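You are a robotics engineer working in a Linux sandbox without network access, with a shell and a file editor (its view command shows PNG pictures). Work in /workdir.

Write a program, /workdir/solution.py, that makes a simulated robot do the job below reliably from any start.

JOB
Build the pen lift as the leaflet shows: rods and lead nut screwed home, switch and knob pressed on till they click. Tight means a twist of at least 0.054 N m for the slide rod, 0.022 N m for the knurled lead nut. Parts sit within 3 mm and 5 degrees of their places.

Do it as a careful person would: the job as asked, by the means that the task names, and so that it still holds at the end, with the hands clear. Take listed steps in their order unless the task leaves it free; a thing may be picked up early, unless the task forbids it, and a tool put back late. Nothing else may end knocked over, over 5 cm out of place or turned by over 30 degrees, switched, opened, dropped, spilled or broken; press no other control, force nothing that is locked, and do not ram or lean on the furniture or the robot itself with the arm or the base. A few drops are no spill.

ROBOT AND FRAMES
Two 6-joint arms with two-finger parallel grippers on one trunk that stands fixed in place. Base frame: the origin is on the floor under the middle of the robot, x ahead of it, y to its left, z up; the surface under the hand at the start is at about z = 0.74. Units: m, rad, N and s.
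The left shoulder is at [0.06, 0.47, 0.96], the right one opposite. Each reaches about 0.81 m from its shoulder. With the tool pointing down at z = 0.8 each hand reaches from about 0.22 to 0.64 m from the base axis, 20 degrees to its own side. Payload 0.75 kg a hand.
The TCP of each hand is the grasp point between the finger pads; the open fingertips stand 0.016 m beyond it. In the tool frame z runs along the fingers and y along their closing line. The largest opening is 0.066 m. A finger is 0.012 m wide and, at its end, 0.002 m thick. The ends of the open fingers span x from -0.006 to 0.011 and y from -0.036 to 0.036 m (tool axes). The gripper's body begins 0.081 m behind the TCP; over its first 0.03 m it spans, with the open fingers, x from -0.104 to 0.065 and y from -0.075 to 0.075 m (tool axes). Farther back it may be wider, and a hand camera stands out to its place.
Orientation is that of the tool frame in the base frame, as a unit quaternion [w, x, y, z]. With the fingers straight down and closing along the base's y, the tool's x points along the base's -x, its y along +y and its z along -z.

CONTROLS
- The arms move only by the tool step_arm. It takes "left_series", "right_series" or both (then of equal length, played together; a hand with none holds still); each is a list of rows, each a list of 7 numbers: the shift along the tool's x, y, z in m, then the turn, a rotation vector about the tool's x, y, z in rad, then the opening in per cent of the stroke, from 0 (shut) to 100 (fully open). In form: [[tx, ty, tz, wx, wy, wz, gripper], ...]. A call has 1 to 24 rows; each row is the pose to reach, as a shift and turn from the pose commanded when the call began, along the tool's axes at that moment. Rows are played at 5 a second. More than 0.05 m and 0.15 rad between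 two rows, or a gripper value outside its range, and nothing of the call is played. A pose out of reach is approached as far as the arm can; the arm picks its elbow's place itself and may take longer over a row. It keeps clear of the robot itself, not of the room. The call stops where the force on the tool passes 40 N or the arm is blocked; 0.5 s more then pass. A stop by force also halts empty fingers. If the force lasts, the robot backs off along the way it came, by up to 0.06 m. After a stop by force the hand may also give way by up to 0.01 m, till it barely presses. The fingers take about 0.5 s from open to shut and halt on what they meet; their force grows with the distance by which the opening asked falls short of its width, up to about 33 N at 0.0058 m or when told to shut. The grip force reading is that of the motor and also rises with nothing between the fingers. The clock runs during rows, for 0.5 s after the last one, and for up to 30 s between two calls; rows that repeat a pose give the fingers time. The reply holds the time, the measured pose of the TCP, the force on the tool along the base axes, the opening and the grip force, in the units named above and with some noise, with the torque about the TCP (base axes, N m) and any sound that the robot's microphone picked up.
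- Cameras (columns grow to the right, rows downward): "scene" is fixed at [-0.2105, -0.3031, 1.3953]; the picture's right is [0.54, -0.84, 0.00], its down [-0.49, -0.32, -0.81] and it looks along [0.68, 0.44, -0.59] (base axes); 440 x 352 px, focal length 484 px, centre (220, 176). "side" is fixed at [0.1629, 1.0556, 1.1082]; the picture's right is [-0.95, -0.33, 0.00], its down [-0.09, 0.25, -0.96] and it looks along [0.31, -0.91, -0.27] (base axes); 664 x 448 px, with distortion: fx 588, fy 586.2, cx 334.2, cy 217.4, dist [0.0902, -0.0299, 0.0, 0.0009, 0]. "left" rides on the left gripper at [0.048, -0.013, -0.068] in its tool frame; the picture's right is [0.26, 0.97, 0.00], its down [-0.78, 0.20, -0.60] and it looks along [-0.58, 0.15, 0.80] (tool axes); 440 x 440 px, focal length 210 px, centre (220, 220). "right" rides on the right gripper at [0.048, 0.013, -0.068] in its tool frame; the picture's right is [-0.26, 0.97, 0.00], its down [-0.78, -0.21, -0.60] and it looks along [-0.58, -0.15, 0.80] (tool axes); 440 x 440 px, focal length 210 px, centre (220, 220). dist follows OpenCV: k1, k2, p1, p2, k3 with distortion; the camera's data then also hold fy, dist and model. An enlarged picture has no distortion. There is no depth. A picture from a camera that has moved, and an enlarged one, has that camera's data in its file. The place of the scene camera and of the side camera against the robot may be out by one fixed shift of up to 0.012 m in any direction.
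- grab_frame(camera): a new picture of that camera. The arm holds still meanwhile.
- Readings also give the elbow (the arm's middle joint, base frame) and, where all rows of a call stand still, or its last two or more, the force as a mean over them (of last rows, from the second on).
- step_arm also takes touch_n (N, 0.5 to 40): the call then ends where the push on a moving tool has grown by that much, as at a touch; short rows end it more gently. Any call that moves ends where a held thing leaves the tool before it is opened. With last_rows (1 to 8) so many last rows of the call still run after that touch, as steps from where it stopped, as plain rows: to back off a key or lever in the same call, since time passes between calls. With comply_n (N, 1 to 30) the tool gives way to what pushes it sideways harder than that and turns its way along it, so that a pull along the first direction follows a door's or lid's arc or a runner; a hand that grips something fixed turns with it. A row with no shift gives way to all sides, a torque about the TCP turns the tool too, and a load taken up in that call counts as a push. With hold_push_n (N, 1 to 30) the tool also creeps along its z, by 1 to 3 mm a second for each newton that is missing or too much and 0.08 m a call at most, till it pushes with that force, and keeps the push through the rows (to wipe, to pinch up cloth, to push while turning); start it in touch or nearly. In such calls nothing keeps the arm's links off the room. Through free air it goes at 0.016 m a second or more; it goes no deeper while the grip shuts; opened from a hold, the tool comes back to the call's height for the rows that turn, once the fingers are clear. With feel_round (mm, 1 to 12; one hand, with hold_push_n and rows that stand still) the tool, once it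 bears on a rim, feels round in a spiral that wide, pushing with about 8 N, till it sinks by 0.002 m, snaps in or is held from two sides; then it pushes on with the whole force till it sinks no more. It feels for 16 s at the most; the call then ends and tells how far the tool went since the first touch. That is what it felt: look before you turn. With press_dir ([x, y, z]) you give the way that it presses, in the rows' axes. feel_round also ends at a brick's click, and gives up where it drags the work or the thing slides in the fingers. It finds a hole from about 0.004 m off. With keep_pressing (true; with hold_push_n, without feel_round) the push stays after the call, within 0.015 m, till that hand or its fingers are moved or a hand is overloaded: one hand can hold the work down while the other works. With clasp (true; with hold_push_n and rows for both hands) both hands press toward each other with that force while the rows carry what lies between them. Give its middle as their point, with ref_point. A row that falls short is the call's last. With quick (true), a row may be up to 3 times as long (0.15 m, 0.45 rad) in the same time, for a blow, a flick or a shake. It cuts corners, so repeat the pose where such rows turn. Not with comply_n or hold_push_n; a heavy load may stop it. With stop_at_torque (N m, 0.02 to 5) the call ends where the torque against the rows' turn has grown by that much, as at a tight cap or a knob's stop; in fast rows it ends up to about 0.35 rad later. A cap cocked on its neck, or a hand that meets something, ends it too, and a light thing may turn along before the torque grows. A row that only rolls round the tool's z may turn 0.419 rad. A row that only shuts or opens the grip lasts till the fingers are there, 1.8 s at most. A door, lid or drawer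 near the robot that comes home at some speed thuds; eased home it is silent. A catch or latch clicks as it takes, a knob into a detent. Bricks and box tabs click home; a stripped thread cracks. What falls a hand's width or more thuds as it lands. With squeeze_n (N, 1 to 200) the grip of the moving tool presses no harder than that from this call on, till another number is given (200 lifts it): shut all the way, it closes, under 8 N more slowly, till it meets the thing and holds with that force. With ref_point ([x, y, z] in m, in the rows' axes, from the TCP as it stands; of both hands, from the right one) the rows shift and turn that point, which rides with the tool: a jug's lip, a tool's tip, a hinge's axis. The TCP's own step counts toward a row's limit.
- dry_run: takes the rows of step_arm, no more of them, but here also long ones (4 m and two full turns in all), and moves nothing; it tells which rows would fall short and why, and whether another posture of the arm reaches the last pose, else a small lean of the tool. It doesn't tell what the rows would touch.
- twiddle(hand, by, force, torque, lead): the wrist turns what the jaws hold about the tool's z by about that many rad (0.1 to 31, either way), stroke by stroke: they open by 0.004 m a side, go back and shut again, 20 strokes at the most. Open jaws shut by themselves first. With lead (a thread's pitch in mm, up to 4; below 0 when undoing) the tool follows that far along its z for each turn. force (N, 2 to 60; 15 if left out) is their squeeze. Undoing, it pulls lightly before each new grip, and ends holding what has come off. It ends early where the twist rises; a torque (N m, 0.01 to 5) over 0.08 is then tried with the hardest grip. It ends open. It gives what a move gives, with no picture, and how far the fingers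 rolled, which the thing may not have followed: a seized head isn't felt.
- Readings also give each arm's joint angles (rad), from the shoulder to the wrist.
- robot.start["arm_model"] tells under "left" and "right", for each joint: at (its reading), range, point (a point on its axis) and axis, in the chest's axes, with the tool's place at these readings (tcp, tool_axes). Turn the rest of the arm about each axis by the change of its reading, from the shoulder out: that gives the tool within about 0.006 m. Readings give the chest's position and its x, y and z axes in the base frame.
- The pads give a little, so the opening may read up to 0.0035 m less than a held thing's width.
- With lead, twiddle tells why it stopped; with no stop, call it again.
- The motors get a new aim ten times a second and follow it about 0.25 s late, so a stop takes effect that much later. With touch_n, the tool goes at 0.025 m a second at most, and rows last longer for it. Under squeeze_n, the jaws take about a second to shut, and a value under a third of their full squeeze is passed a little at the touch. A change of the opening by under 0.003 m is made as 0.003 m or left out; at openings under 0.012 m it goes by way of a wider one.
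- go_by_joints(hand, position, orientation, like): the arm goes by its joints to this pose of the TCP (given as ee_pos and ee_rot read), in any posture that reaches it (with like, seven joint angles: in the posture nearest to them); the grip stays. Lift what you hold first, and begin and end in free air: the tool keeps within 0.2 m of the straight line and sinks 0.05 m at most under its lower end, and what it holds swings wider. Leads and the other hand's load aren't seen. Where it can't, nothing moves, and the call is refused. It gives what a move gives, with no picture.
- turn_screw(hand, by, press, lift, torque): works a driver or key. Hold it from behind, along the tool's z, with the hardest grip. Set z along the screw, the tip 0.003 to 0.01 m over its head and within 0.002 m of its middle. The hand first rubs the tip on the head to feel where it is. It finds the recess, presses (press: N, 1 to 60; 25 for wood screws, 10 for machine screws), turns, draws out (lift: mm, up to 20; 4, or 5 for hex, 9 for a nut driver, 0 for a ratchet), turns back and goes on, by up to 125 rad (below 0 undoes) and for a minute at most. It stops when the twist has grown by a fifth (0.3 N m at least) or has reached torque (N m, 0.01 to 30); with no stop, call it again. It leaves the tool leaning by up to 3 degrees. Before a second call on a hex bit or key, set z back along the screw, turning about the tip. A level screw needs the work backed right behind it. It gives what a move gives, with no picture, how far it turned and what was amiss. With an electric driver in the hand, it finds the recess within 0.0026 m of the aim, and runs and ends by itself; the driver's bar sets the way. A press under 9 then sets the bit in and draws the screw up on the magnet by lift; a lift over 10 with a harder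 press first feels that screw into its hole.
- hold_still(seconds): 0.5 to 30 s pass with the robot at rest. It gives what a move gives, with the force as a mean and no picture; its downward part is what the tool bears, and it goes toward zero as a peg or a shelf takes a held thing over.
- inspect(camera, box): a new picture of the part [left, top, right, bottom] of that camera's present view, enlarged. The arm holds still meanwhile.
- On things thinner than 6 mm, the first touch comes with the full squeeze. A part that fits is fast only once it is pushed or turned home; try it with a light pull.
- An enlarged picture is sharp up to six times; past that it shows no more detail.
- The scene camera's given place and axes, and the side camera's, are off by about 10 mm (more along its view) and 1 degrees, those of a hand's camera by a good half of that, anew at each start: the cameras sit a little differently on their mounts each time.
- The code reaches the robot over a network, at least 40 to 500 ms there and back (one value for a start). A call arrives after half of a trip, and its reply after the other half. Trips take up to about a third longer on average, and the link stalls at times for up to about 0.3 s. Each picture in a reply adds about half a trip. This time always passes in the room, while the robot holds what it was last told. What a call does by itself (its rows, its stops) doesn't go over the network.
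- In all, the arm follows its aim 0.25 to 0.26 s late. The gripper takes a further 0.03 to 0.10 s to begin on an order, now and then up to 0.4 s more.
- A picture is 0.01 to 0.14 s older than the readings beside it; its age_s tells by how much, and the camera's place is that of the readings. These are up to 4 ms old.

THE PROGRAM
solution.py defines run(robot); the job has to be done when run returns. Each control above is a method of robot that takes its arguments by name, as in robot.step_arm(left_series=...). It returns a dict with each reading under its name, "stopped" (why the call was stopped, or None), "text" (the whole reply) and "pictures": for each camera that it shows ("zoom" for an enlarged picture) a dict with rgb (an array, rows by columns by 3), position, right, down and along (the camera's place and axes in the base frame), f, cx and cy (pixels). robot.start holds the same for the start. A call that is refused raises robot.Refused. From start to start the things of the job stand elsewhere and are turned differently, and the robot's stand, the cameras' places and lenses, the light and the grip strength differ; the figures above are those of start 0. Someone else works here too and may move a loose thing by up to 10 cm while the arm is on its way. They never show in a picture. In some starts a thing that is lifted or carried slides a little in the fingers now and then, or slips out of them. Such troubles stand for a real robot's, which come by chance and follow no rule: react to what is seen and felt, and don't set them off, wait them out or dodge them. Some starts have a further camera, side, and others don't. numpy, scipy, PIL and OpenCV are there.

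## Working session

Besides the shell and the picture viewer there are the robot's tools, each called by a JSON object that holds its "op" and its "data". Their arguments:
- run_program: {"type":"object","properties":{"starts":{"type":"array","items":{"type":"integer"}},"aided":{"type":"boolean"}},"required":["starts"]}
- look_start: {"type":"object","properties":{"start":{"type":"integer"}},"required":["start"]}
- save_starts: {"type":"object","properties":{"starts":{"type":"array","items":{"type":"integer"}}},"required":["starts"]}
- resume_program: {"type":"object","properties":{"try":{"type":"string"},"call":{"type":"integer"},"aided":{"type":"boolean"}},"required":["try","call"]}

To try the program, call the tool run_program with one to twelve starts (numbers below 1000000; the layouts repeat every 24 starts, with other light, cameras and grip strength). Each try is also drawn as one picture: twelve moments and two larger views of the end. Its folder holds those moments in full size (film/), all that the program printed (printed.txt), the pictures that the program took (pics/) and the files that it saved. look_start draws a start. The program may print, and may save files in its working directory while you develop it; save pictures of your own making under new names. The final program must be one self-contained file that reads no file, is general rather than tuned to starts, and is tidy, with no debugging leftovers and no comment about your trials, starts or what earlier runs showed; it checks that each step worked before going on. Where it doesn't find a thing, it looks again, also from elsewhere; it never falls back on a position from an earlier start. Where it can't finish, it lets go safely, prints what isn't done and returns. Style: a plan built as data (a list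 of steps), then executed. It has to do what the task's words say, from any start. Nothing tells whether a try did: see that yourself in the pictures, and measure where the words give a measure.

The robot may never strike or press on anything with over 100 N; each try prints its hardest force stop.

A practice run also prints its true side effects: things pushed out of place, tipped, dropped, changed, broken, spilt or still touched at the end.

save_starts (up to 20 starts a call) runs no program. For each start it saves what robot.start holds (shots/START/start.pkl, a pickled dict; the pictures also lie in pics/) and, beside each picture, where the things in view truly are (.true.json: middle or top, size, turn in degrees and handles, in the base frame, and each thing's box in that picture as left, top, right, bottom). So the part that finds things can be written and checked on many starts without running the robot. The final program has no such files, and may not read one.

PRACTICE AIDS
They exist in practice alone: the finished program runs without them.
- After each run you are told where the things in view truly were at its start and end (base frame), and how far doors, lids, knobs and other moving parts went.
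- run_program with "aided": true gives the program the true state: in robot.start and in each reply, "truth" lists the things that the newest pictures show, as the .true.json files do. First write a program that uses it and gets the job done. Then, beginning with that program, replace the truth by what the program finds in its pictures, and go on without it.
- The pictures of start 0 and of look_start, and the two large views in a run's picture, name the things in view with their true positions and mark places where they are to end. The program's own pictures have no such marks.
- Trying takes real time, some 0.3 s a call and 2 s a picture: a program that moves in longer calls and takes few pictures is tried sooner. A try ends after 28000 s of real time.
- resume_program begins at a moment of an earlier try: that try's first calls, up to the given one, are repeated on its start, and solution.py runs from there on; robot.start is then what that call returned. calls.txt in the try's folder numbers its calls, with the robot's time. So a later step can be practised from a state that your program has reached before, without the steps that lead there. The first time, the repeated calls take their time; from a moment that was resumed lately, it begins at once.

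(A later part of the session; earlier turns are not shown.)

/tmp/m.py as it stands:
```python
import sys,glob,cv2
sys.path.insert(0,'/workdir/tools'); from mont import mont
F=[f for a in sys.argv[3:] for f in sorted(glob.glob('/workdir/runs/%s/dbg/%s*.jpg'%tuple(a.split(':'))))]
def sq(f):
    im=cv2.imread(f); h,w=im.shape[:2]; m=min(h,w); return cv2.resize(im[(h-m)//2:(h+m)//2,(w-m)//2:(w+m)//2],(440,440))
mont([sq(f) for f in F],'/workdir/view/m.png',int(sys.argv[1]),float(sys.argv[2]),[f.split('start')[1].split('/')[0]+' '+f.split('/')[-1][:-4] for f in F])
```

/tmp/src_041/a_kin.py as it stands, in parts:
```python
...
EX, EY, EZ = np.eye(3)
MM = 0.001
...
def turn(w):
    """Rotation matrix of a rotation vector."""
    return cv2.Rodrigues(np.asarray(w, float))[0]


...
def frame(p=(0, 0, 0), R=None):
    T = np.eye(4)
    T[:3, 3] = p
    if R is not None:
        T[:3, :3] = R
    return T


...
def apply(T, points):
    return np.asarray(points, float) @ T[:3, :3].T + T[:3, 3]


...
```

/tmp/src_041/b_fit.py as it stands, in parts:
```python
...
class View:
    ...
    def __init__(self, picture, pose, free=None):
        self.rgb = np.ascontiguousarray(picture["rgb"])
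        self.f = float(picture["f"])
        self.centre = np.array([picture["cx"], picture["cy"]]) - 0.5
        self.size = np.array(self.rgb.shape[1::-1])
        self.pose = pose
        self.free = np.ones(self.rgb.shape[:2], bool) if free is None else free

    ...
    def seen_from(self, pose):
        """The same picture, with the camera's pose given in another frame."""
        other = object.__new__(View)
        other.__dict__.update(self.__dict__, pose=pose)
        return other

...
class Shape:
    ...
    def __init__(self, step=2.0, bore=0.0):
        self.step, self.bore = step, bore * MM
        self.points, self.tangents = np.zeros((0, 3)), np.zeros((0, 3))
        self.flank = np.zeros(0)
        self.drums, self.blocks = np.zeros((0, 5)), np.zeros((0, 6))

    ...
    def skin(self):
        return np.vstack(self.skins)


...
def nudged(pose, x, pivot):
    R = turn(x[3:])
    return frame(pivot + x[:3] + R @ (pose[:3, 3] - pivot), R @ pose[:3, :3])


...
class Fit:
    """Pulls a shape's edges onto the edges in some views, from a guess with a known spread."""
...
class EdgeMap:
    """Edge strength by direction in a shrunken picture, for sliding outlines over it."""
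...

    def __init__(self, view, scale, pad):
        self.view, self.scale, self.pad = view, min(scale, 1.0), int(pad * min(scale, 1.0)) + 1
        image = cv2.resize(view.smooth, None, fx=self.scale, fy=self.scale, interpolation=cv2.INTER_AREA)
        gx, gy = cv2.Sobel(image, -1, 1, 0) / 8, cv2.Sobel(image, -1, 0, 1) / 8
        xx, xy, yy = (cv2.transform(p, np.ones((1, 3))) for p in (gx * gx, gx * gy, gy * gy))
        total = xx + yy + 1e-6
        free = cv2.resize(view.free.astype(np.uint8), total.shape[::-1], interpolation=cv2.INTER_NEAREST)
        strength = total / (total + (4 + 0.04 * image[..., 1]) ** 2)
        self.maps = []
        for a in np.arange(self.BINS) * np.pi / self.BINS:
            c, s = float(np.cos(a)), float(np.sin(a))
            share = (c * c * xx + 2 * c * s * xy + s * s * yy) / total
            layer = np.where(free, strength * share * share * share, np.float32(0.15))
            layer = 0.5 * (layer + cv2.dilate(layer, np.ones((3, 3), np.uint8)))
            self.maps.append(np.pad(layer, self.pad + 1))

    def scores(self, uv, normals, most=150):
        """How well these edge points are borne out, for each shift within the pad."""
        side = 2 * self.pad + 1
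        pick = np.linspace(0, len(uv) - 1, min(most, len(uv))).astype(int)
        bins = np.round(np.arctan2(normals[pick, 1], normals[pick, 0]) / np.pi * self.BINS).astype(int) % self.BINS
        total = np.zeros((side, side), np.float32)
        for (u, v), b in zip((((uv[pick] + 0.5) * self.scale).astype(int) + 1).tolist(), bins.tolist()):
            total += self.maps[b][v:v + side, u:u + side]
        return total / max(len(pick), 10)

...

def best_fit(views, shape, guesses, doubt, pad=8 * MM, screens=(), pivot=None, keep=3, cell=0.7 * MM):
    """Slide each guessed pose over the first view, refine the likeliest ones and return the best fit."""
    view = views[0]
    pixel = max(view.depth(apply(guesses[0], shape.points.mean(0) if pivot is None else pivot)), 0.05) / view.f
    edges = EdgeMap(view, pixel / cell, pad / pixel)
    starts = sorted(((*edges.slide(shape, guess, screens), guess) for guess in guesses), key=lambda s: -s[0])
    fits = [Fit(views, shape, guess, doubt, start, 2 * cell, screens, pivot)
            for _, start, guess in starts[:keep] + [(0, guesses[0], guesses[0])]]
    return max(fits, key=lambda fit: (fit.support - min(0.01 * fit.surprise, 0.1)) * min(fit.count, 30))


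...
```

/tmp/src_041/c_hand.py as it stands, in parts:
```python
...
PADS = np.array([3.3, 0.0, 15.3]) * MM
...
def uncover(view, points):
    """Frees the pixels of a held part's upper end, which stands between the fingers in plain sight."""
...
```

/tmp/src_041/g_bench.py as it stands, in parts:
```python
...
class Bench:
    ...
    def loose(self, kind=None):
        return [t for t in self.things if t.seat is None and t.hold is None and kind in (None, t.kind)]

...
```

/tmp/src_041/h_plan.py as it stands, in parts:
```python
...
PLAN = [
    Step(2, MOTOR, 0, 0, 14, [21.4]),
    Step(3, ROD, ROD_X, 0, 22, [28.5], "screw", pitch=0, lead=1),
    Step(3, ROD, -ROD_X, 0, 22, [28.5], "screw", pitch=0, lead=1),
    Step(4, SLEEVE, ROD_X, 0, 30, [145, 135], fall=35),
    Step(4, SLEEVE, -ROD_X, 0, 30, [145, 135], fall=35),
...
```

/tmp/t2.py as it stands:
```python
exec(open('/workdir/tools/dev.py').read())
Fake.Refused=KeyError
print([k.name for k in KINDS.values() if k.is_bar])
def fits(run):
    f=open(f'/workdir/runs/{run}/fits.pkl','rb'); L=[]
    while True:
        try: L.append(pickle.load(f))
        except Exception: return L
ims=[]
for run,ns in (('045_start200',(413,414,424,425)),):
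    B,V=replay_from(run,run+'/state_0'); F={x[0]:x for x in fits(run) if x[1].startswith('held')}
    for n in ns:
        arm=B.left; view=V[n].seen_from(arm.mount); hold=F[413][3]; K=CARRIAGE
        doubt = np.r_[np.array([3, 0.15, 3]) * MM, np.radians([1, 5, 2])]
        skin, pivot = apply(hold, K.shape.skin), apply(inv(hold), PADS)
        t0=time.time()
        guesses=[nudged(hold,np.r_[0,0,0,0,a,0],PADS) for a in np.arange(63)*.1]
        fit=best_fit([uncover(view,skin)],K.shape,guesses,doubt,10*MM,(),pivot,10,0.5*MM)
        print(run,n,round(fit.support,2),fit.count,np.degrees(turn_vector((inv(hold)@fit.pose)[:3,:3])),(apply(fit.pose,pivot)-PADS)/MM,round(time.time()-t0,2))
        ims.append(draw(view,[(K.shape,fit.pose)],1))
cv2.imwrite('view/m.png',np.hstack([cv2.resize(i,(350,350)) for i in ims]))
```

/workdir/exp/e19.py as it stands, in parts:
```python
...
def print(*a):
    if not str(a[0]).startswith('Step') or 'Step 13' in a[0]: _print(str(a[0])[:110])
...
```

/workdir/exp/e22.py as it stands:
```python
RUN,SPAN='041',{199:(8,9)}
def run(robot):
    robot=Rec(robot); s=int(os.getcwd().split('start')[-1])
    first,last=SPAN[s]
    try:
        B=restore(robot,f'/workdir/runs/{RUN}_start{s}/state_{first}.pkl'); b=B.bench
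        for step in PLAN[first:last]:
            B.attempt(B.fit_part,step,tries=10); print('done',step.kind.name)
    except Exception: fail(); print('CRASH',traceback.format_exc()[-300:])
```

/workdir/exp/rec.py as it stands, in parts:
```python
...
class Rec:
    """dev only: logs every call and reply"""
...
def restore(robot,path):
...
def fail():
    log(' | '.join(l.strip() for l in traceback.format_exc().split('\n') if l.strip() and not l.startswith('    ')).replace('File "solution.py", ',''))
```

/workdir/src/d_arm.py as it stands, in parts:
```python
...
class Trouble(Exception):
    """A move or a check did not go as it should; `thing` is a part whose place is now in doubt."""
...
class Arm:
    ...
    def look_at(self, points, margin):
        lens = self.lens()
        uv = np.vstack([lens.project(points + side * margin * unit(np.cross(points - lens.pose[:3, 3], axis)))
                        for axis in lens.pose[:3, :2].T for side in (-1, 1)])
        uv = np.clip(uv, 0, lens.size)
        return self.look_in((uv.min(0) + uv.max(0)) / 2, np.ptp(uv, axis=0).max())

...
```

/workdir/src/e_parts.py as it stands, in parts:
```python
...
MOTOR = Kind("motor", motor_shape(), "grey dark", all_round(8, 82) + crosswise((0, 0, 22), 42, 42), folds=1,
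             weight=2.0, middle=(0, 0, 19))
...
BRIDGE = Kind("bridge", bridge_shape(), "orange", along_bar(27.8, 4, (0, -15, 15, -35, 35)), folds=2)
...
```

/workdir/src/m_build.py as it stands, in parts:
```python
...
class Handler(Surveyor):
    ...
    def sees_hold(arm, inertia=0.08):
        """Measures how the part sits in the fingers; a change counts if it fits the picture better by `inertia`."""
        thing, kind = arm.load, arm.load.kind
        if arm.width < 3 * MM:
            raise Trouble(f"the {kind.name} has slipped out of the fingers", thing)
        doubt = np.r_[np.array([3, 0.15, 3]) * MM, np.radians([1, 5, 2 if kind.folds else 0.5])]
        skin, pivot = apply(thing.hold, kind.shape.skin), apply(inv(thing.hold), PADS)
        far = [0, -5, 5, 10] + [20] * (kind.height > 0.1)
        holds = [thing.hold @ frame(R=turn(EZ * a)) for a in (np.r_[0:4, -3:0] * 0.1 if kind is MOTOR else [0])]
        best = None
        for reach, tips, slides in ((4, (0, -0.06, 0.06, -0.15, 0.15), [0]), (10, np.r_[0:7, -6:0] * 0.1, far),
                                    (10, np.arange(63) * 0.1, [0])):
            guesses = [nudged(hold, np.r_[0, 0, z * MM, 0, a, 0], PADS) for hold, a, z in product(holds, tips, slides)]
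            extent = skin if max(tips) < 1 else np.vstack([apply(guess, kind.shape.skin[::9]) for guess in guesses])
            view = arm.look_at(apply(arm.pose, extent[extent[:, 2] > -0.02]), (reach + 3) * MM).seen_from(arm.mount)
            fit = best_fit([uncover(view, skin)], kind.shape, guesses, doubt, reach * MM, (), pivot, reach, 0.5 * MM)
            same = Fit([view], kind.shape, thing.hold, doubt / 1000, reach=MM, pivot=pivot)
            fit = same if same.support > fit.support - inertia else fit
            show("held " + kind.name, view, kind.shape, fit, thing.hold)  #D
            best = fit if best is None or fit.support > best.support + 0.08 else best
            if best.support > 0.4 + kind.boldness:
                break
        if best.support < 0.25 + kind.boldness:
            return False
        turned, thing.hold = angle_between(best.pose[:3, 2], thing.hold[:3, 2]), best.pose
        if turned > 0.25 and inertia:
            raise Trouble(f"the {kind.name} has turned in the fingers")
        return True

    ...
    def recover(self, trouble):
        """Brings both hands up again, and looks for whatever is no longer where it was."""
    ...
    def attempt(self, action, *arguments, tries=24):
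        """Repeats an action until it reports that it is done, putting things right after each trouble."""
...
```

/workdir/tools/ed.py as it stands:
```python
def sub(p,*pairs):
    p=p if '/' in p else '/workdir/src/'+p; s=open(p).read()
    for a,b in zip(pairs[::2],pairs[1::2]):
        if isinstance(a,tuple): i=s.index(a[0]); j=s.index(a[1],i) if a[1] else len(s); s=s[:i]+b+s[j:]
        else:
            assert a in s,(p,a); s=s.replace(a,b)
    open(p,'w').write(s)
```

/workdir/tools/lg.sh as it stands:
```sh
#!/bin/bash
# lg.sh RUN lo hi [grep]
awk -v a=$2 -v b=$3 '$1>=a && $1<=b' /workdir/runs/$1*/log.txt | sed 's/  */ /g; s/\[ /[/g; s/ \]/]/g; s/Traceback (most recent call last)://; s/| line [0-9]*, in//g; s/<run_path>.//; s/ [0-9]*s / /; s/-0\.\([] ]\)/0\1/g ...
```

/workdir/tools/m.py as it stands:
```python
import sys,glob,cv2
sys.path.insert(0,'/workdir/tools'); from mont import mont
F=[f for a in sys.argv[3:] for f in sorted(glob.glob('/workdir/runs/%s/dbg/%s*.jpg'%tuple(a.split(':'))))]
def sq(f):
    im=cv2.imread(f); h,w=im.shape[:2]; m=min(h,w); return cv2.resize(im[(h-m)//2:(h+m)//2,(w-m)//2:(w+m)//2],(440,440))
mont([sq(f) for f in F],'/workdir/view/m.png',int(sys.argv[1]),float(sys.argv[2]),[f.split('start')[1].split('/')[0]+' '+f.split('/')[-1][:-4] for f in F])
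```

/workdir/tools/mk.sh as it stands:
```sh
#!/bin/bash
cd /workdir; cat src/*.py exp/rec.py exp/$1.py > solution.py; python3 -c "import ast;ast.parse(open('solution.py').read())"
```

View /workdir/view/m.png

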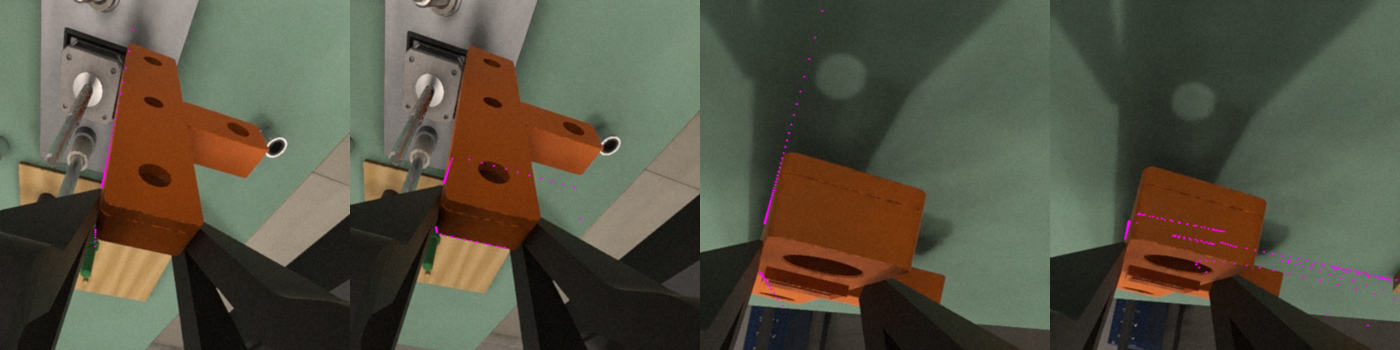

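```bash
cd /workdir && grep -n "EdgeMap(\|\.scores(" src/*.py | cut -c1-150; cat > /tmp/p.py <<'E'
import sys; sys.path.insert(0,'/workdir/tools')
from ed import sub
sub('src/b_fit.py',
'''    def __init__(self, view, scale, pad):
        self.view, self.scale, self.pad = view, min(scale, 1.0), int(pad * min(scale, 1.0)) + 1
''','''    def __init__(self, view, scale, pad, least=10):
        self.view, self.scale, self.pad, self.least = view, min(scale, 1.0), int(pad * min(scale, 1.0)) + 1, least
''',
'''max(len(pick), 10)''','''max(len(pick), self.least)''',
'''keep=3, cell=0.7 * MM):
    """Slide each guessed pose over the first view, refine the likeliest ones and return the best fit."""
''','''keep=3, cell=0.7 * MM, least=10):
    """Slides each guessed pose over the first view, refines the likeliest ones and returns the best fit.

    Poses that show fewer than `least` edge points count for less.
    """
''',
'''EdgeMap(view, pixel / cell, pad / pixel)''','''EdgeMap(view, pixel / cell, pad / pixel, least)''',
'''min(fit.count, 30))''','''min(fit.count, least + 20))''')
E
python3 /tmp/p.py; sed -i 's/guesses=\[nudged(hold,np.r_\[0,0,0,0,a,0\],PADS) for a in np.arange(63)\*.1\]/guesses=[nudged(hold@frame(EX*x*MM),np.r_[0,0,0,0,a,0],PADS) for a in np.arange(63)*.1 for x in (0,-12,12,-24,24,-36,36)]/; s/pivot,10,0.5\*MM)/pivot,10,0.5*MM,150)/' /tmp/t2.py; python3 /tmp/t2.py
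```

```text
src/b_fit.py:328:        _, best, _, where = cv2.minMaxLoc(self.scores(uv, normals))
src/b_fit.py:338:    edges = EdgeMap(view, pixel / cell, pad / pixel)
src/c_hand.py:70:    edges = EdgeMap(view, 0.5, 50)
src/f_survey.py:60:        edges = EdgeMap(plain, 0.33, 0.2 * view.f)
src/j_find.py:200:            maps.append((cut, EdgeMap(cut, 1, pad - 1), colours, cells @ [1, 2 * pad + 1]))
src/j_find.py:229:            scores = edges.scores(*visible_edges(cut, kind.shape, pose)[2:], 90)
['carriage', 'bridge']
045_start200 413 0.78 345 [  0.29 -97.58  -1.51] [19.72 -0.07 22.2 ] 0.6
045_start200 414 0.76 345 [  0.32 -97.58  -1.46] [19.74 -0.07 22.22] 0.6
045_start200 424 0.54 198 [  0.22 129.99   0.59] [-14.68  -0.02  31.5 ] 0.46
045_start200 425 0.53 201 [ -1.16 130.33   4.02] [-16.14   0.18  31.86] 0.38
```

View /workdir/view/m.png

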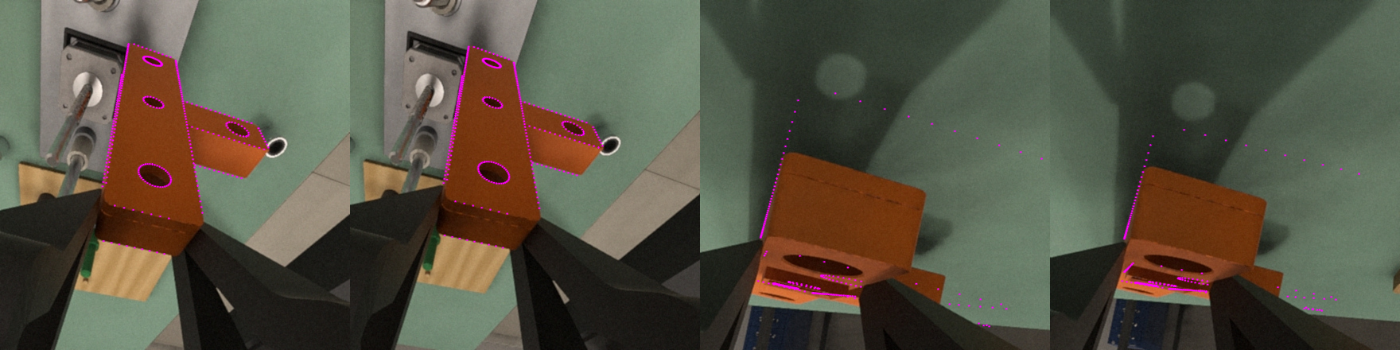

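```bash
cd /workdir && sed -i 's/0.5\*MM,150)/0.5*MM,90)/' /tmp/t2.py; python3 /tmp/t2.py
```

```text
['carriage', 'bridge']
045_start200 413 0.78 345 [  0.29 -97.58  -1.51] [19.72 -0.07 22.2 ] 0.53
045_start200 414 0.76 345 [  0.32 -97.58  -1.46] [19.74 -0.07 22.22] 0.54
045_start200 424 0.54 198 [  0.22 129.99   0.59] [-14.68  -0.02  31.5 ] 0.36
045_start200 425 0.54 134 [ -0.17 130.     1.61] [ 13.45  -0.31 -21.68] 0.37
```

View /workdir/view/m.png

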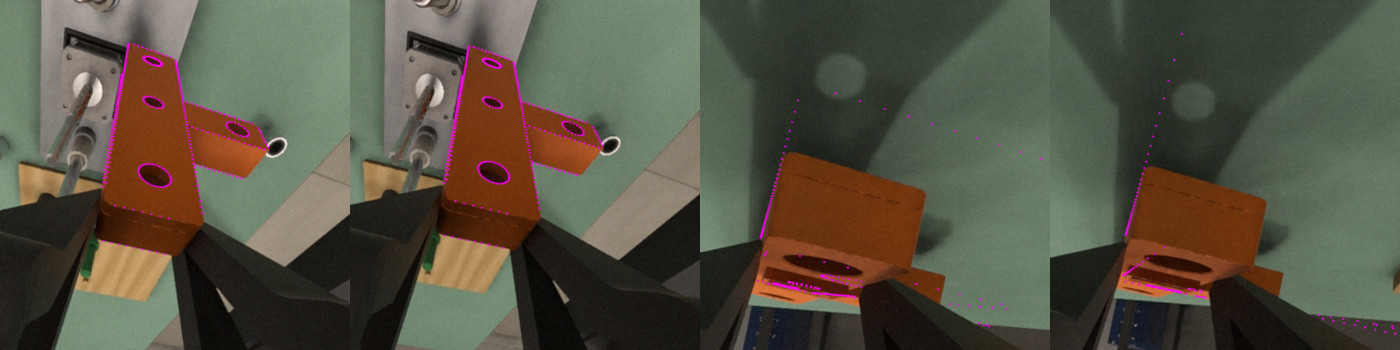

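```bash
cd /workdir && sed -n '/^def visible_edges/,/^def edge_rows/p' src/b_fit.py; sed -n '/^class View/,/def edges_across/p' src/b_fit.py
```

```text
def visible_edges(view, shape, pose, screens=()):
    """Indices, places, pixels and picture normals of the edge points that the view shows."""
    eye = view.pose[:3, 3]
    local, keep = shape.outline_from(apply(inv(pose), eye))
    points = apply(pose, local)
    uv = view.project(points)
    index = np.flatnonzero(keep & (view.depth(points) > 0.01) & view.shows(uv))
    index = index[~shape.hides(apply(inv(pose), eye), local[index])]
    for other, at in screens:
        index = index[~other.hides(apply(inv(at), eye), apply(inv(at), points[index]), 0.7 * MM)]
    points, uv = points[index], uv[index]
    along = unit(view.project(points + 1e-4 * shape.tangents[index] @ pose[:3, :3].T) - uv)
    return index, points, uv, along[:, ::-1] * [1, -1]


def edge_rows(view, points, normals, pivot):
class View:
    """A picture with its lens, the camera's pose and the pixels that the fingers leave free."""

    def __init__(self, picture, pose, free=None):
        self.rgb = np.ascontiguousarray(picture["rgb"])
        self.f = float(picture["f"])
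        self.centre = np.array([picture["cx"], picture["cy"]]) - 0.5
        self.size = np.array(self.rgb.shape[1::-1])
        self.pose = pose
        self.free = np.ones(self.rgb.shape[:2], bool) if free is None else free

    @property
    @lru_cache(maxsize=6)
    def smooth(self):
        return cv2.GaussianBlur(self.rgb.astype(np.float32), (0, 0), 0.7)

    def seen_from(self, pose):
        """The same picture, with the camera's pose given in another frame."""
        other = object.__new__(View)
        other.__dict__.update(self.__dict__, pose=pose)
        return other

    def towards(self, point, cell, half):
        """The view cut out round a point and turned to face it, with pixels as wide as `cell` there."""
        eye = self.pose[:3, 3]
        lens = {"f": norm(point - eye) / cell, "cx": half + 0.5, "cy": half + 0.5}
        pose = frame(eye, swing(self.pose[:3, 2], point - eye) @ self.pose[:3, :3])
        pixels = np.indices((2 * half + 1,) * 2).T
        uv = self.project(eye + np.dstack([(pixels - half) / lens["f"], np.ones(pixels.shape[:2])]) @ pose[:3, :3].T)
        shrink = cell * self.f / self.depth(point)
        image = self.rgb if shrink < 1.5 else cv2.GaussianBlur(self.rgb, (0, 0), shrink / 3)
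        return View({"rgb": self.sample(uv, image), **lens}, pose, self.shows(uv, 1))

    def project(self, points):
        c = apply(inv(self.pose), points)
        return c[..., :2] / np.maximum(c[..., 2:], 1e-3) * self.f + self.centre

    def depth(self, point):
        return (point - self.pose[:3, 3]) @ self.pose[:3, 2]

    def ray(self, uv):
        xy = (np.asarray(uv, float) - self.centre) / self.f
        return np.concatenate([xy, np.ones_like(xy[..., :1])], -1) @ self.pose[:3, :3].T

    def shows(self, uv, border=3):
        inside = np.all((uv > border) & (uv < self.size - 1 - border), axis=-1)
        ij = np.clip(np.round(uv), 0, self.size - 1).astype(int)
        return inside & self.free[ij[..., 1], ij[..., 0]]

    def sample(self, uv, image=None):
        grid = uv.reshape(len(uv), -1, 2).astype(np.float32)
        image = self.smooth if image is None else image
        values = cv2.remap(image, grid, None, cv2.INTER_LINEAR, borderMode=cv2.BORDER_REPLICATE)
        return values.reshape(*uv.shape[:-1], -1)

    def edges_across(self, uv, normals, reach):
```

```bash
cd /workdir && cat > /tmp/p.py <<'E'
import sys; sys.path.insert(0,'/workdir/tools')
from ed import sub
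sub('src/b_fit.py',
'''    points, uv = points[index], uv[index]
''','''    if view.spacing:
        index = np.sort(index[np.unique(uv[index] // view.spacing @ [1, 1e3], return_index=True)[1]])
    points, uv = points[index], uv[index]
''',
'''    """A picture with its lens, the camera's pose and the pixels that the fingers leave free."""
''','''    """A picture with its lens, the camera's pose and the pixels that the fingers leave free.

    Edge points that crowd within `spacing` pixels of each other count as one.
    """
    spacing = 0
''')
E
python3 /tmp/p.py; sed -i 's/0.5\*MM,90)/0.5*MM,50)/; s/hold=F\[413\]\[3\];/hold=F[413][3]; view.spacing=8;/; s/(413,414,424,425)/(411,413,424,425,437,441)/; s/(350,350)/(250,250)/' /tmp/t2.py; python3 /tmp/t2.py
```

```text
['carriage', 'bridge']
045_start200 411 0.72 179 [ 0.07  0.03 -0.01] [-0.    0.02  0.03] 0.36
045_start200 413 0.76 162 [  0.27 -97.59  -1.5 ] [19.69 -0.07 22.24] 0.37
045_start200 424 0.61 116 [  0.84 -44.63  -0.29] [-3.6   0.07 21.31] 0.33
045_start200 425 0.48 71 [  0.36 -45.48  -0.11] [-0.32 -0.26  3.28] 0.34
045_start200 437 0.76 164 [ 2.25 -0.   -0.85] [-16.83  -0.1    2.3 ] 0.35
045_start200 441 0.61 156 [ 2.03  0.03 -0.94] [-16.81  -0.1    2.28] 0.38
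```

View /workdir/view/m.png

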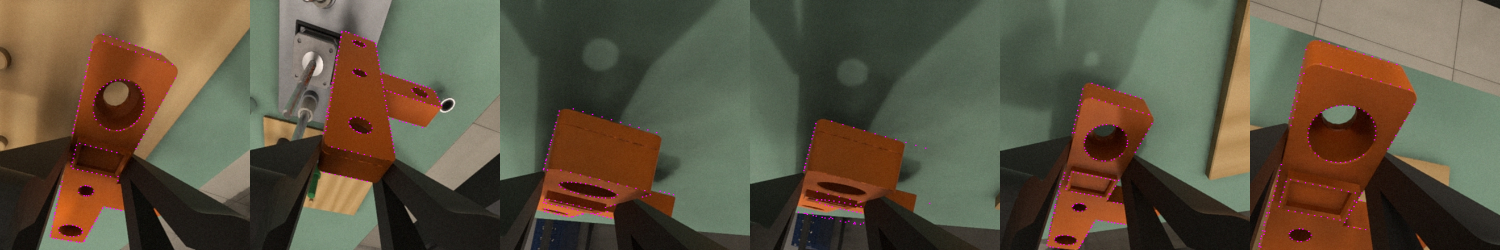

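```bash
cd /workdir && cat > /tmp/p.py <<'E'
import sys; sys.path.insert(0,'/workdir/tools')
from ed import sub
sub('src/m_build.py',
('''        holds = [thing.hold @ frame(R=turn''','''            same = Fit('''),
'''        steps, best = np.r_[0:4, -3:0] if kind.is_bar or kind is MOTOR else [0], None
        holds = [thing.hold @ (frame(EX * n * 12 * MM) if kind.is_bar else frame(R=turn(EZ * n / 10))) for n in steps]
        for reach, tips, slides in ((4, (0, -0.06, 0.06, -0.15, 0.15), [0]), (10, np.r_[0:7, -6:0] * 0.1, far),
                                    (10, np.arange(63) * 0.1, [0])):
            guesses = [nudged(hold, np.r_[0, 0, z * MM, 0, a, 0], PADS) for hold, a, z in product(holds, tips, slides)]
            extent = skin if max(tips) < 1 else np.vstack([apply(guess, kind.shape.skin[::9]) for guess in guesses])
            view = arm.look_at(apply(arm.pose, extent[extent[:, 2] > -0.02]), (reach + 3) * MM).seen_from(arm.mount)
            view.spacing = 8 * (kind.is_bar and reach > 4)
            fit = best_fit([uncover(view, skin)], kind.shape, guesses, doubt, reach * MM, (), pivot, reach, MM / 2, 50)
''')
E
python3 /tmp/p.py; sed -n '/def sees_hold/,/def check_hold/p' src/m_build.py; sed -i "s/^RUN,SPAN=.*/RUN,SPAN='045',{200:(12,13)}/" exp/e22.py; tools/mk.sh e22
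```

```text
    def sees_hold(arm, inertia=0.08):
        """Measures how the part sits in the fingers; a change counts if it fits the picture better by `inertia`."""
        thing, kind = arm.load, arm.load.kind
        if arm.width < 3 * MM:
            raise Trouble(f"the {kind.name} has slipped out of the fingers", thing)
        doubt = np.r_[np.array([3, 0.15, 3]) * MM, np.radians([1, 5, 2 if kind.folds else 0.5])]
        skin, pivot = apply(thing.hold, kind.shape.skin), apply(inv(thing.hold), PADS)
        far = [0, -5, 5, 10] + [20] * (kind.height > 0.1)
        steps, best = np.r_[0:4, -3:0] if kind.is_bar or kind is MOTOR else [0], None
        holds = [thing.hold @ (frame(EX * n * 12 * MM) if kind.is_bar else frame(R=turn(EZ * n / 10))) for n in steps]
        for reach, tips, slides in ((4, (0, -0.06, 0.06, -0.15, 0.15), [0]), (10, np.r_[0:7, -6:0] * 0.1, far),
                                    (10, np.arange(63) * 0.1, [0])):
            guesses = [nudged(hold, np.r_[0, 0, z * MM, 0, a, 0], PADS) for hold, a, z in product(holds, tips, slides)]
            extent = skin if max(tips) < 1 else np.vstack([apply(guess, kind.shape.skin[::9]) for guess in guesses])
            view = arm.look_at(apply(arm.pose, extent[extent[:, 2] > -0.02]), (reach + 3) * MM).seen_from(arm.mount)
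            view.spacing = 8 * (kind.is_bar and reach > 4)
            fit = best_fit([uncover(view, skin)], kind.shape, guesses, doubt, reach * MM, (), pivot, reach, MM / 2, 50)
            same = Fit([view], kind.shape, thing.hold, doubt / 1000, reach=MM, pivot=pivot)
            fit = same if same.support > fit.support - inertia else fit
            show("held " + kind.name, view, kind.shape, fit, thing.hold)  #D
            best = fit if best is None or fit.support > best.support + 0.08 else best
            if best.support > 0.4 + kind.boldness:
                break
        if best.support < 0.25 + kind.boldness:
            return False
        turned, thing.hold = angle_between(best.pose[:3, 2], thing.hold[:3, 2]), best.pose
        if turned > 0.25 and inertia:
            raise Trouble(f"the {kind.name} has turned in the fingers")
        return True

    def check_hold(self, arm, inertia=0.08):
```

{"op": "resume_program", "data": {"try": "045_start200", "call": 806}}

```text
start 200: the program ran to its end; ended at 1908 s after 122 calls; force stops 1, the hardest at 44 N; side effects: none; picture: runs/046_start200/film.png
truly, at the start (base frame, m): pen lift base middle [0.474, 0.241, 0.755], turned -87.0 degrees; lead screw motor middle [0.652, 0.543, 0.817], turned 115.0 degrees; pen carriage middle [0.34, 0.505, 0.759], turned -85.0 degrees; stop sleeve middle [0.579, 0.504, 0.757], turned -21.0 degrees; linear bearing middle [0.306, 0.239, 0.754], turned 178.0 degrees; rubber bumper middle [0.511, -0.024, 0.754], turned 114.0 degrees; stop sleeve middle [0.428, 0.472, 0.766], turned -90.0 degrees; linear bearing middle [0.566, 0.334, 0.754], turned 36.0 degrees; rubber bumper middle [0.47, 0.0, 0.754], turned -90.0 degrees; top bridge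 middle [0.365, 0.012, 0.762], turned -77.0 degrees; red-sealed bearing middle [0.47, -0.056, 0.758], turned -90.0 degrees; plotter pen middle [0.433, 0.385, 0.803], turned -90.0 degrees; copper pen weight middle [0.295, -0.085, 0.747], turned 172.0 degrees; slide rod middle [0.496, 0.452, 0.81], turned -90.0 degrees; slide rod middle [0.497, 0.387, 0.81], turned -90.0 degrees; knurled lead nut middle [0.344, -0.21, 0.748], turned -152.0 degrees
truly, at the end (base frame, m): pen lift base middle [0.472, 0.241, 0.755], turned -87.0 degrees; lead screw motor middle [0.482, 0.241, 0.831], turned -88.0 degrees; pen carriage middle [0.461, 0.24, 0.814], turned -87.0 degrees; stop sleeve middle [0.485, 0.19, 0.787], turned -153.0 degrees; linear bearing middle [0.485, 0.189, 0.822], turned -98.0 degrees; rubber bumper middle [0.479, 0.293, 0.842], turned -169.0 degrees; stop sleeve middle [0.479, 0.293, 0.787], turned 126.0 degrees; linear bearing middle [0.479, 0.293, 0.822], turned 161.0 degrees; rubber bumper middle [0.485, 0.189, 0.842], turned -28.0 degrees; top bridge middle [0.482, 0.241, 0.881], turned -87.0 degrees; red-sealed bearing middle [0.47, -0.056, 0.758], turned -90.0 degrees; plotter pen middle [0.445, 0.38, 0.803], turned -100.0 degrees; copper pen weight middle [0.295, -0.085, 0.747], turned 172.0 degrees; slide rod middle [0.479, 0.293, 0.824], turned 116.0 degrees; slide rod middle [0.485, 0.189, 0.824], turned 116.0 degrees; knurled lead nut middle [0.482, 0.241, 0.828], turned -25.0 degrees
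Trying again: the left arm was stopped: stopped in row 9 (left hand): the held thing left the tool; the commanded pose is now the measured one.
Trying again: the bridge has turned in the fingers.
done bridge
```

```bash
cd /workdir && W=130 tools/lg.sh 046 0 200 | head -40; cat > exp/e23.py <<'E'
def run(robot):
    robot=Rec(robot)
    try:
        B=restore(robot,f'/workdir/runs/045_start200/state_12.pkl'); b=B.bench
        a=B.left; a.aim_known=False; a.opening=0.0; t=b.loose(BRIDGE)[0]; B.recover(Trouble('x',t))
        for step in PLAN[12:]:
            B.attempt(B.fit_part,step,tries=10); print('done',step.kind.name)
    except Exception: fail(); print('CRASH',traceback.format_exc()[-300:])
E
tools/mk.sh e23
```

```text
0 == pick bridge left cost 0.96 lean 4.04 tilt 13.87
2 hover bridge sup 0.83 n 217 [-5.4 0.6 -0.4] [-3.6 12.3 -1.3]
7 gripped [0.6 0 -0.1] 27.40 32.80
9 held bridge sup 0.82 n 186 [0.7 0 0.2] [0.2 -0.4 0.6]
10 ** step_arm {'stopped': 'stopped in row 9 (left hand): the held thing left the tool; the commanded pose is now the measured one
10   attempt  fit_part  line_up  travel  move  follow  play | Trouble: the left arm was stopped: stopped in row 9 (left hand): the
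39 found bridge 1.02;
44 found bridge 1.03;
44 == pick bridge left cost 0.26 lean 3.05 tilt 4.71
48 hover bridge sup 0.64 n 229 [0.2 -1 1.4] [0.9 -0.7 0.3]
51 gripped [-0.1 -0.3 0.3] 27.70 33.00
53 held bridge sup 0.66 n 189 [0.8 0 1.3] [-1.7 -0.3 -0.3]
55 held bridge sup 0.56 n 190 [0 0 0] [0 0 0]
56 held bridge sup 0.61 n 123 [0 0 0] [0 0 0]
57 held bridge sup 0.73 n 91 [30.3 -0.2 -0.7] [-0.9 -179.9 3.4]
57   attempt  fit_part  line_up  check_hold  sees_hold | Trouble: the bridge has turned in the fingers
58 put down 15.12 [330 160 752.2]
60 held bridge sup 0.77 n 149 [0 0 0] [0 0 0]
63 == pick bridge left cost 0.74 lean 160.00 tilt 180.00
67 hover bridge sup 0.81 n 237 [-0.3 -0.4 1.1] [-0.2 1.2 -0.2]
71 gripped [0.1 0.5 -0.2] 27.20 33.10
73 held bridge sup 0.78 n 173 [-0.6 -0.1 0.2] [1.8 -0.2 -0.1]
73 put down 9.26 [340 284 805.2]
76 held bridge sup 0.82 n 178 [0 0 0] [0 0 0]
79 == pick bridge left cost 1.74 lean 47.00 tilt 90.00
83 hover bridge sup 0.70 n 277 [0.5 0.2 0.3] [0.1 -0.4 0.2]
86 gripped [-0.3 0.1 -0.1] 27.40 33.00
88 held bridge sup 0.70 n 221 [-0.4 0.1 -0.6] [-0.7 0.2 -0.2]
88 put down 3.42 [350 170 740.2]
91 held bridge sup 0.66 n 226 [0 0 0] [0 0 0]
94 == pick bridge left cost 0.00 lean 0.00 tilt 0.00
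98 hover bridge sup 0.88 n 261 [-0.3 -0.6 0.9] [-0.3 -0.5 0.5]
103 gripped [0.1 -0.4 -0.1] 27.40 33.10
105 held bridge sup 0.80 n 224 [0 0 -0.3] [-1.1 0.1 -0.2]
108 held bridge sup 0.75 n 227 [0 0 0] [0 0 0]
109 whole sup 0.68 n 680 [-1 0.6 1.9] [0 0 0.2]
110 mouth bridge sup 0.58 n 58 [0 0.1 0] [0 0 0]
112 over entry [0.3 -0.4 0.6]
113 entered 33.00 [-0.8 0.6 -6.1]
115 entered 10.00 [-0.4 0.1 -2.7]
```

{"op": "resume_program", "data": {"try": "045_start200", "call": 819}}

```text
start 200: the program ran to its end; ended at 2099 s after 224 calls; force stops 0; side effects: none; picture: runs/047_start200/film.png
truly, at the start (base frame, m): pen lift base middle [0.474, 0.241, 0.755], turned -87.0 degrees; lead screw motor middle [0.652, 0.543, 0.817], turned 115.0 degrees; pen carriage middle [0.34, 0.505, 0.759], turned -85.0 degrees; stop sleeve middle [0.579, 0.504, 0.757], turned -21.0 degrees; linear bearing middle [0.306, 0.239, 0.754], turned 178.0 degrees; rubber bumper middle [0.511, -0.024, 0.754], turned 114.0 degrees; stop sleeve middle [0.428, 0.472, 0.766], turned -90.0 degrees; linear bearing middle [0.566, 0.334, 0.754], turned 36.0 degrees; rubber bumper middle [0.47, 0.0, 0.754], turned -90.0 degrees; top bridge middle [0.365, 0.012, 0.762], turned -77.0 degrees; red-sealed bearing middle [0.47, -0.056, 0.758], turned -90.0 degrees; plotter pen middle [0.433, 0.385, 0.803], turned -90.0 degrees; copper pen weight middle [0.295, -0.085, 0.747], turned 172.0 degrees; slide rod middle [0.496, 0.452, 0.81], turned -90.0 degrees; slide rod middle [0.497, 0.387, 0.81], turned -90.0 degrees; knurled lead nut middle [0.344, -0.21, 0.748], turned -152.0 degrees
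truly, at the end (base frame, m): pen lift base middle [0.472, 0.24, 0.755], turned -87.0 degrees; lead screw motor middle [0.482, 0.241, 0.831], turned -87.0 degrees; pen carriage middle [0.461, 0.24, 0.814], turned -87.0 degrees; stop sleeve middle [0.485, 0.19, 0.787], turned -153.0 degrees; linear bearing middle [0.485, 0.189, 0.823], turned -98.0 degrees; rubber bumper middle [0.479, 0.293, 0.842], turned -169.0 degrees; linear bearing middle [0.479, 0.293, 0.823], turned 161.0 degrees; rubber bumper middle [0.485, 0.189, 0.842], turned -30.0 degrees; top bridge middle [0.482, 0.241, 0.881], turned 93.0 degrees; red-sealed bearing middle [0.483, 0.241, 0.886], turned 106.0 degrees; plotter pen middle [0.44, 0.239, 0.812], turned 173.0 degrees; copper pen weight middle [0.44, 0.239, 0.833], turned -123.0 degrees; slide rod middle [0.479, 0.293, 0.824], turned 116.0 degrees; slide rod middle [0.485, 0.189, 0.824], turned 116.0 degrees; knurled lead nut middle [0.482, 0.241, 0.828], turned -24.0 degrees; plunger switch middle [0.483, 0.214, 0.83], turned 94.0 degrees
Trying again: there was no room to take the bridge.
done bridge
done red bearing
done knob
done pen
done weight
```

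```bash
cd /workdir && python3 tools/m.py 5 0.65 046:0048 046:0053 046:0057 046:0067 046:0098; sed -n '/^class Sighting/,/^def find_parts/p' src/j_find.py
```

```text
class Sighting:
    """The pose near a place in which a kind of part best explains the colours and edges of several views."""
    PAD = 22

    def __init__(self, views, bench, kind, place):
        self.kind, self.level, self.place = kind, bench.level, place
        self.cell = max(0.8 * MM, kind.radius / 50)
        self.score, self.pose, self.candidates = -1.0, None, []
        self.centre = place + EZ * (kind.middle[2] + 8 * MM)
        self.screens = [(shape, pose) for shape, pose in bench.solids() if norm(pose[:2, 3] - place[:2]) < 0.2]
        self.views = best_views(views, self.centre, 0.7 * kind.span, self.screens, 4)
        self.levels = bench.levels_near(place, 0.02 if kind.name in HOLDERS else kind.radius)

    @lru_cache(maxsize=1)
    def maps(self):
        """The shifts to try, their prior scores, and for each view its edges, colours and the cell of each shift."""
        kind, pad, maps = self.kind, self.PAD, []
        heights = np.arange(self.levels[0] - 2 * MM, self.level + 24 * MM, MM)
        across = np.arange(-13, 14) * self.cell
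        shifts = np.stack(np.meshgrid(across, across, heights - self.level - 8 * MM), -1).reshape(-1, 3)
        afloat = np.abs(shifts[:, 2:] + self.level + 8 * MM - self.levels).min(1)
        for view in self.views:
            cut = view.towards(self.centre, self.cell, int(1.2 * kind.radius / self.cell) + pad)
            colours = [np.pad(np.where(cut.free, share_of(hues(cut.smooth) - view.mat, *paint), np.float32(0.3)), pad)
                       for paint in [kind.colours] + [[kind.seal]] * bool(kind.seal)]
            cells = np.clip(np.round(shifts @ cut.pose[:3, :2] / self.cell) + pad, 0, 2 * pad).astype(int)
            maps.append((cut, EdgeMap(cut, 1, pad - 1), colours, cells @ [1, 2 * pad + 1]))
        return shifts, -0.06 * np.clip(afloat / (2 * MM) - 0.75, 0, 1), maps

    def colour_scores(self, cut, colours, pose):
        """How well the colour covers the faces that look up, and ends at the outline."""
        shape, back = self.kind.shape, inv(pose)
        eye, rays = apply(back, cut.pose[:3, 3]), cut.ray(np.indices(cut.size // 2).T * 2 + 0.5) @ pose[:3, :3]
        reach = shape.first_hit(eye, eye + rays.reshape(-1, 3)).reshape(rays.shape[:2])
        covered = np.isfinite(reach)
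        hits = eye + rays[covered] * reach[covered, None]
        up = shape.distance(hits + pose[2, :3] * MM) > 0.5 * MM
        paint = np.full(covered.shape, -1)
        paint[covered] = np.where(up, bool(self.kind.seal) & (np.hypot(*hits.T[:2]) < 8 * MM), -1)
        filled = ndimage.binary_fill_holes(covered).astype(np.float32)
        around = cv2.dilate(filled, np.ones((5, 5))) - filled
        total = 0
        for index, colour in enumerate(colours):
            kernel = np.float32((paint == index) / max(up.sum(), 1) - 0.6 * around / max(around.sum(), 1))
            kernel = cv2.resize(kernel / 4, tuple(cut.size.tolist()), interpolation=cv2.INTER_NEAREST)
            total = total + cv2.matchTemplate(colour, kernel, cv2.TM_CCORR)
        return total

    def candidate(self, R):
        """The best score for the part turned like this, and the pose that has it."""
        kind = self.kind
        pose = frame(self.place - R @ kind.middle * [1, 1, 0] + EZ * (8 * MM - (kind.shape.skin @ R[2]).min()), R)
        shifts, prior, maps = self.maps()
        total = prior + 0.03 * (R[2, 2] > 0.999)
        for cut, edges, colour, cells in maps:
            scores = edges.scores(*visible_edges(cut, kind.shape, pose)[2:], 90)
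            scores += 0.4 * self.colour_scores(cut, colour, pose)
            total += (scores + cv2.dilate(scores, np.ones((3, 3)))).ravel()[cells] / 2 / max(len(maps), 2)
        return float(total.max()), shifted(pose, shifts[total.argmax()])

    def improved(self, best):
        for step in (4, 4, 2, 1):
            for axis in np.diag([1, 1, 3 if self.kind is MOTOR else 1])[:3 if self.kind.folds else 2]:
                turns = [best[1][:3, :3] @ turn(axis * sign * step * self.cell / self.kind.radius) for sign in (1, -1)]
                best = max(best, *map(self.candidate, turns), key=lambda candidate: candidate[0])
        return best

    def search(self, posture):
        self.candidates += map(self.candidate, attitudes(self.kind, posture))
        self.candidates.sort(key=lambda candidate: -candidate[0])
        self.score, self.pose = self.candidates[0]
        return self

    def climb(self):
        self.score, self.pose = self.candidates[0] = self.improved(self.candidates[0])
        return self

    def best_pose(self):
        """Of the likeliest poses, the one that the fine edges bear out best."""
        kind, poses = self.kind, [self.climb().pose]
        if kind.radius < 0.03:
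            poses += [self.improved(rival)[1] for rival in self.candidates[1:6] if rival[0] > self.score - 0.15]
        if kind.height < 0.02 and not kind.flips:
            poses.append(nudged(self.pose, np.r_[0, 0, 0, self.pose[:3, 1] * np.pi], apply(self.pose, kind.middle)))
        fits = [joint_fit(self.views, kind.shape, pose, self.screens) for pose in poses]
        self.flip = [(round(e), round(np.degrees(tilt_of(p)))) for p, e in fits]  #D
        pose, _ = max(fits, key=lambda fit: fit[1] * (1 + 0.075 * fit[0][2, 2]))
        return end_for_end(kind, pose) if kind is ROD and is_reversed(self.views, pose, self.screens) else pose

    def refined(self, bench):
        """The fitted pose; set flat and down on the mat or board, unless the part leans on something."""
        kind = self.kind
        for holder in bench.holders(kind):
            if norm((holder - self.place)[:2]) < MM:
                return frame(holder)
        pose = self.best_pose()
        up, middle = pose[2, :3], apply(pose, kind.middle)
        face = up * (np.abs(up) == np.abs(up).max()) if kind.folds or abs(up[2]) > 0.7 else up * [1, 1, 0]
        propped = bench.gap_at(middle) < kind.radius
        self.raw = np.degrees(angle_between(up, face))  #D
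        if not propped or angle_between(up, face) < (0.33 if kind.radius < 0.03 else 0.04):
            pose = nudged(pose, np.r_[0, 0, 0, turn_vector(swing(pose[:3, :3] @ face, EZ))], middle)
        skin = apply(pose, kind.shape.skin)
        afloat = min((skin[:, 2].min() - level for level in self.levels), key=abs)
        over_board = skin[bench.off_boards(skin) < -4 * MM, 2].min(initial=np.inf) - self.level - BOARD_TOP
        return plainest(kind, shifted(pose, -EZ * min(afloat * (afloat < 2.8 * MM), over_board)))


def label_shares(views, pose):
    """For each side of the motor, how sure it is that the label is there (up to 1) or not (down to -1)."""
    shares = []
    for side in range(4):
        face = pose @ frame(R=turn(EZ * side * np.pi / 2))
        middle = apply(face, np.array([[x, -21, z] for x in (-7, 0, 7) for z in (16, 19, 22)]) * MM)
        edge = apply(face, np.array([[x, -21, z] for x in (-15, 15) for z in (16, 19, 22)]) * MM)
        total, weight = 0.0, 0.3
        for view in views:
            pixels = -face[:3, 1] @ unit(view.pose[:3, 3] - middle[4]) * view.f * MM / max(view.depth(middle[4]), 0.05)
            if pixels > 0.25 and view.shows(view.project(edge)).all():
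                inner, outer = (np.median(view.sample(view.project(points))[:, 1]) + 3 for points in (middle, edge))
                total += pixels ** 2 * np.clip(np.log(inner / outer) / 0.25 - 1, -1, 1)
                weight += pixels ** 2
                globals().setdefault("LAB", []).append((side, pixels, np.log(inner) - view.mat[2], np.log(inner / outer)))  #D
        shares.append(total / weight)
    return np.array(shares)


def turn_to_label(motor, views):
    """Turns the motor's pose so that the label is on its front; True if it was."""
    shares = label_shares(views, motor.pose)
    log("label", shares * 10)  #D
    motor.pose = motor.pose @ frame(R=turn(EZ * np.pi / 2 * shares.argmax()))
    return shares.argmax() == 0


# The postures in the order of search, with the scores at which a part is worth a closer look, and is taken as found.
SCORES = [("in its holder", 0.55, 0.55), ("standing", 0.9, 0.9), ("lying", 0.45, 0.76), ("leaning", 0.7, 0.78)]
SEARCH_ORDER = [[BASE], [MOTOR], [CARRIAGE], [BRIDGE], [PEN, ROD],
                [SLEEVE, BUSH, NUT, SWITCH, BUMPER, BEARING, KNOB, WEIGHT]]


def find_parts(views, bench, order=SEARCH_ORDER):Traceback (most recent call last):
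  File "/workdir/tools/m.py", line 6, in <module>
    mont([sq(f) for f in F],'/workdir/view/m.png',int(sys.argv[1]),float(sys.argv[2]),[f.split('start')[1].split('/')[0]+' '+f.split('/')[-1][:-4] for f in F])
    ~~~~^^^^^^^^^^^^^^^^^^^^^^^^^^^^^^^^^^^^^^^^^^^^^^^^^^^^^^^^^^^^^^^^^^^^^^^^^^^^^^^^^^^^^^^^^^^^^^^^^^^^^^^^^^^^^^^^^^^^^^^^^^^^^^^^^^^^^^^^^^^^^^^^^^^^^^^
  File "/workdir/tools/mont.py", line 5, in mont
    h=max(i.shape[0] for i in ims); w=max(i.shape[1] for i in ims)
ValueError: max() iterable argument is empty
```

View /workdir/view/m.png

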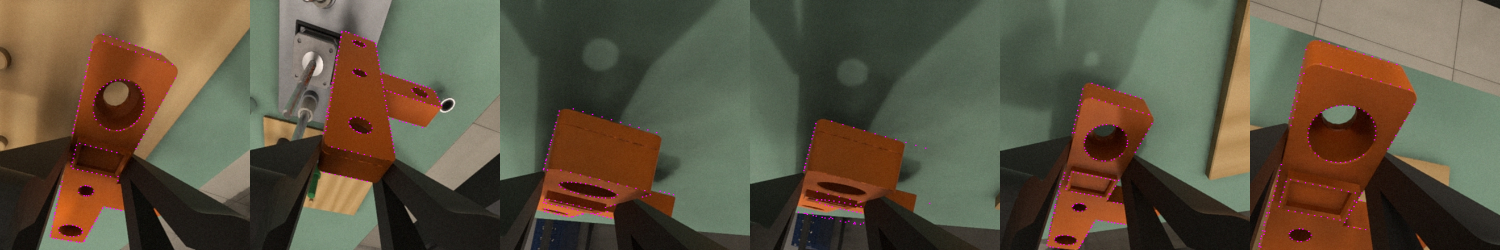

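```bash
cd /workdir && R=046_start200; python3 tools/m.py 5 0.65 $R:0048 $R:0053 $R:0057 $R:0067 $R:0098
```

```text
(no output)
```

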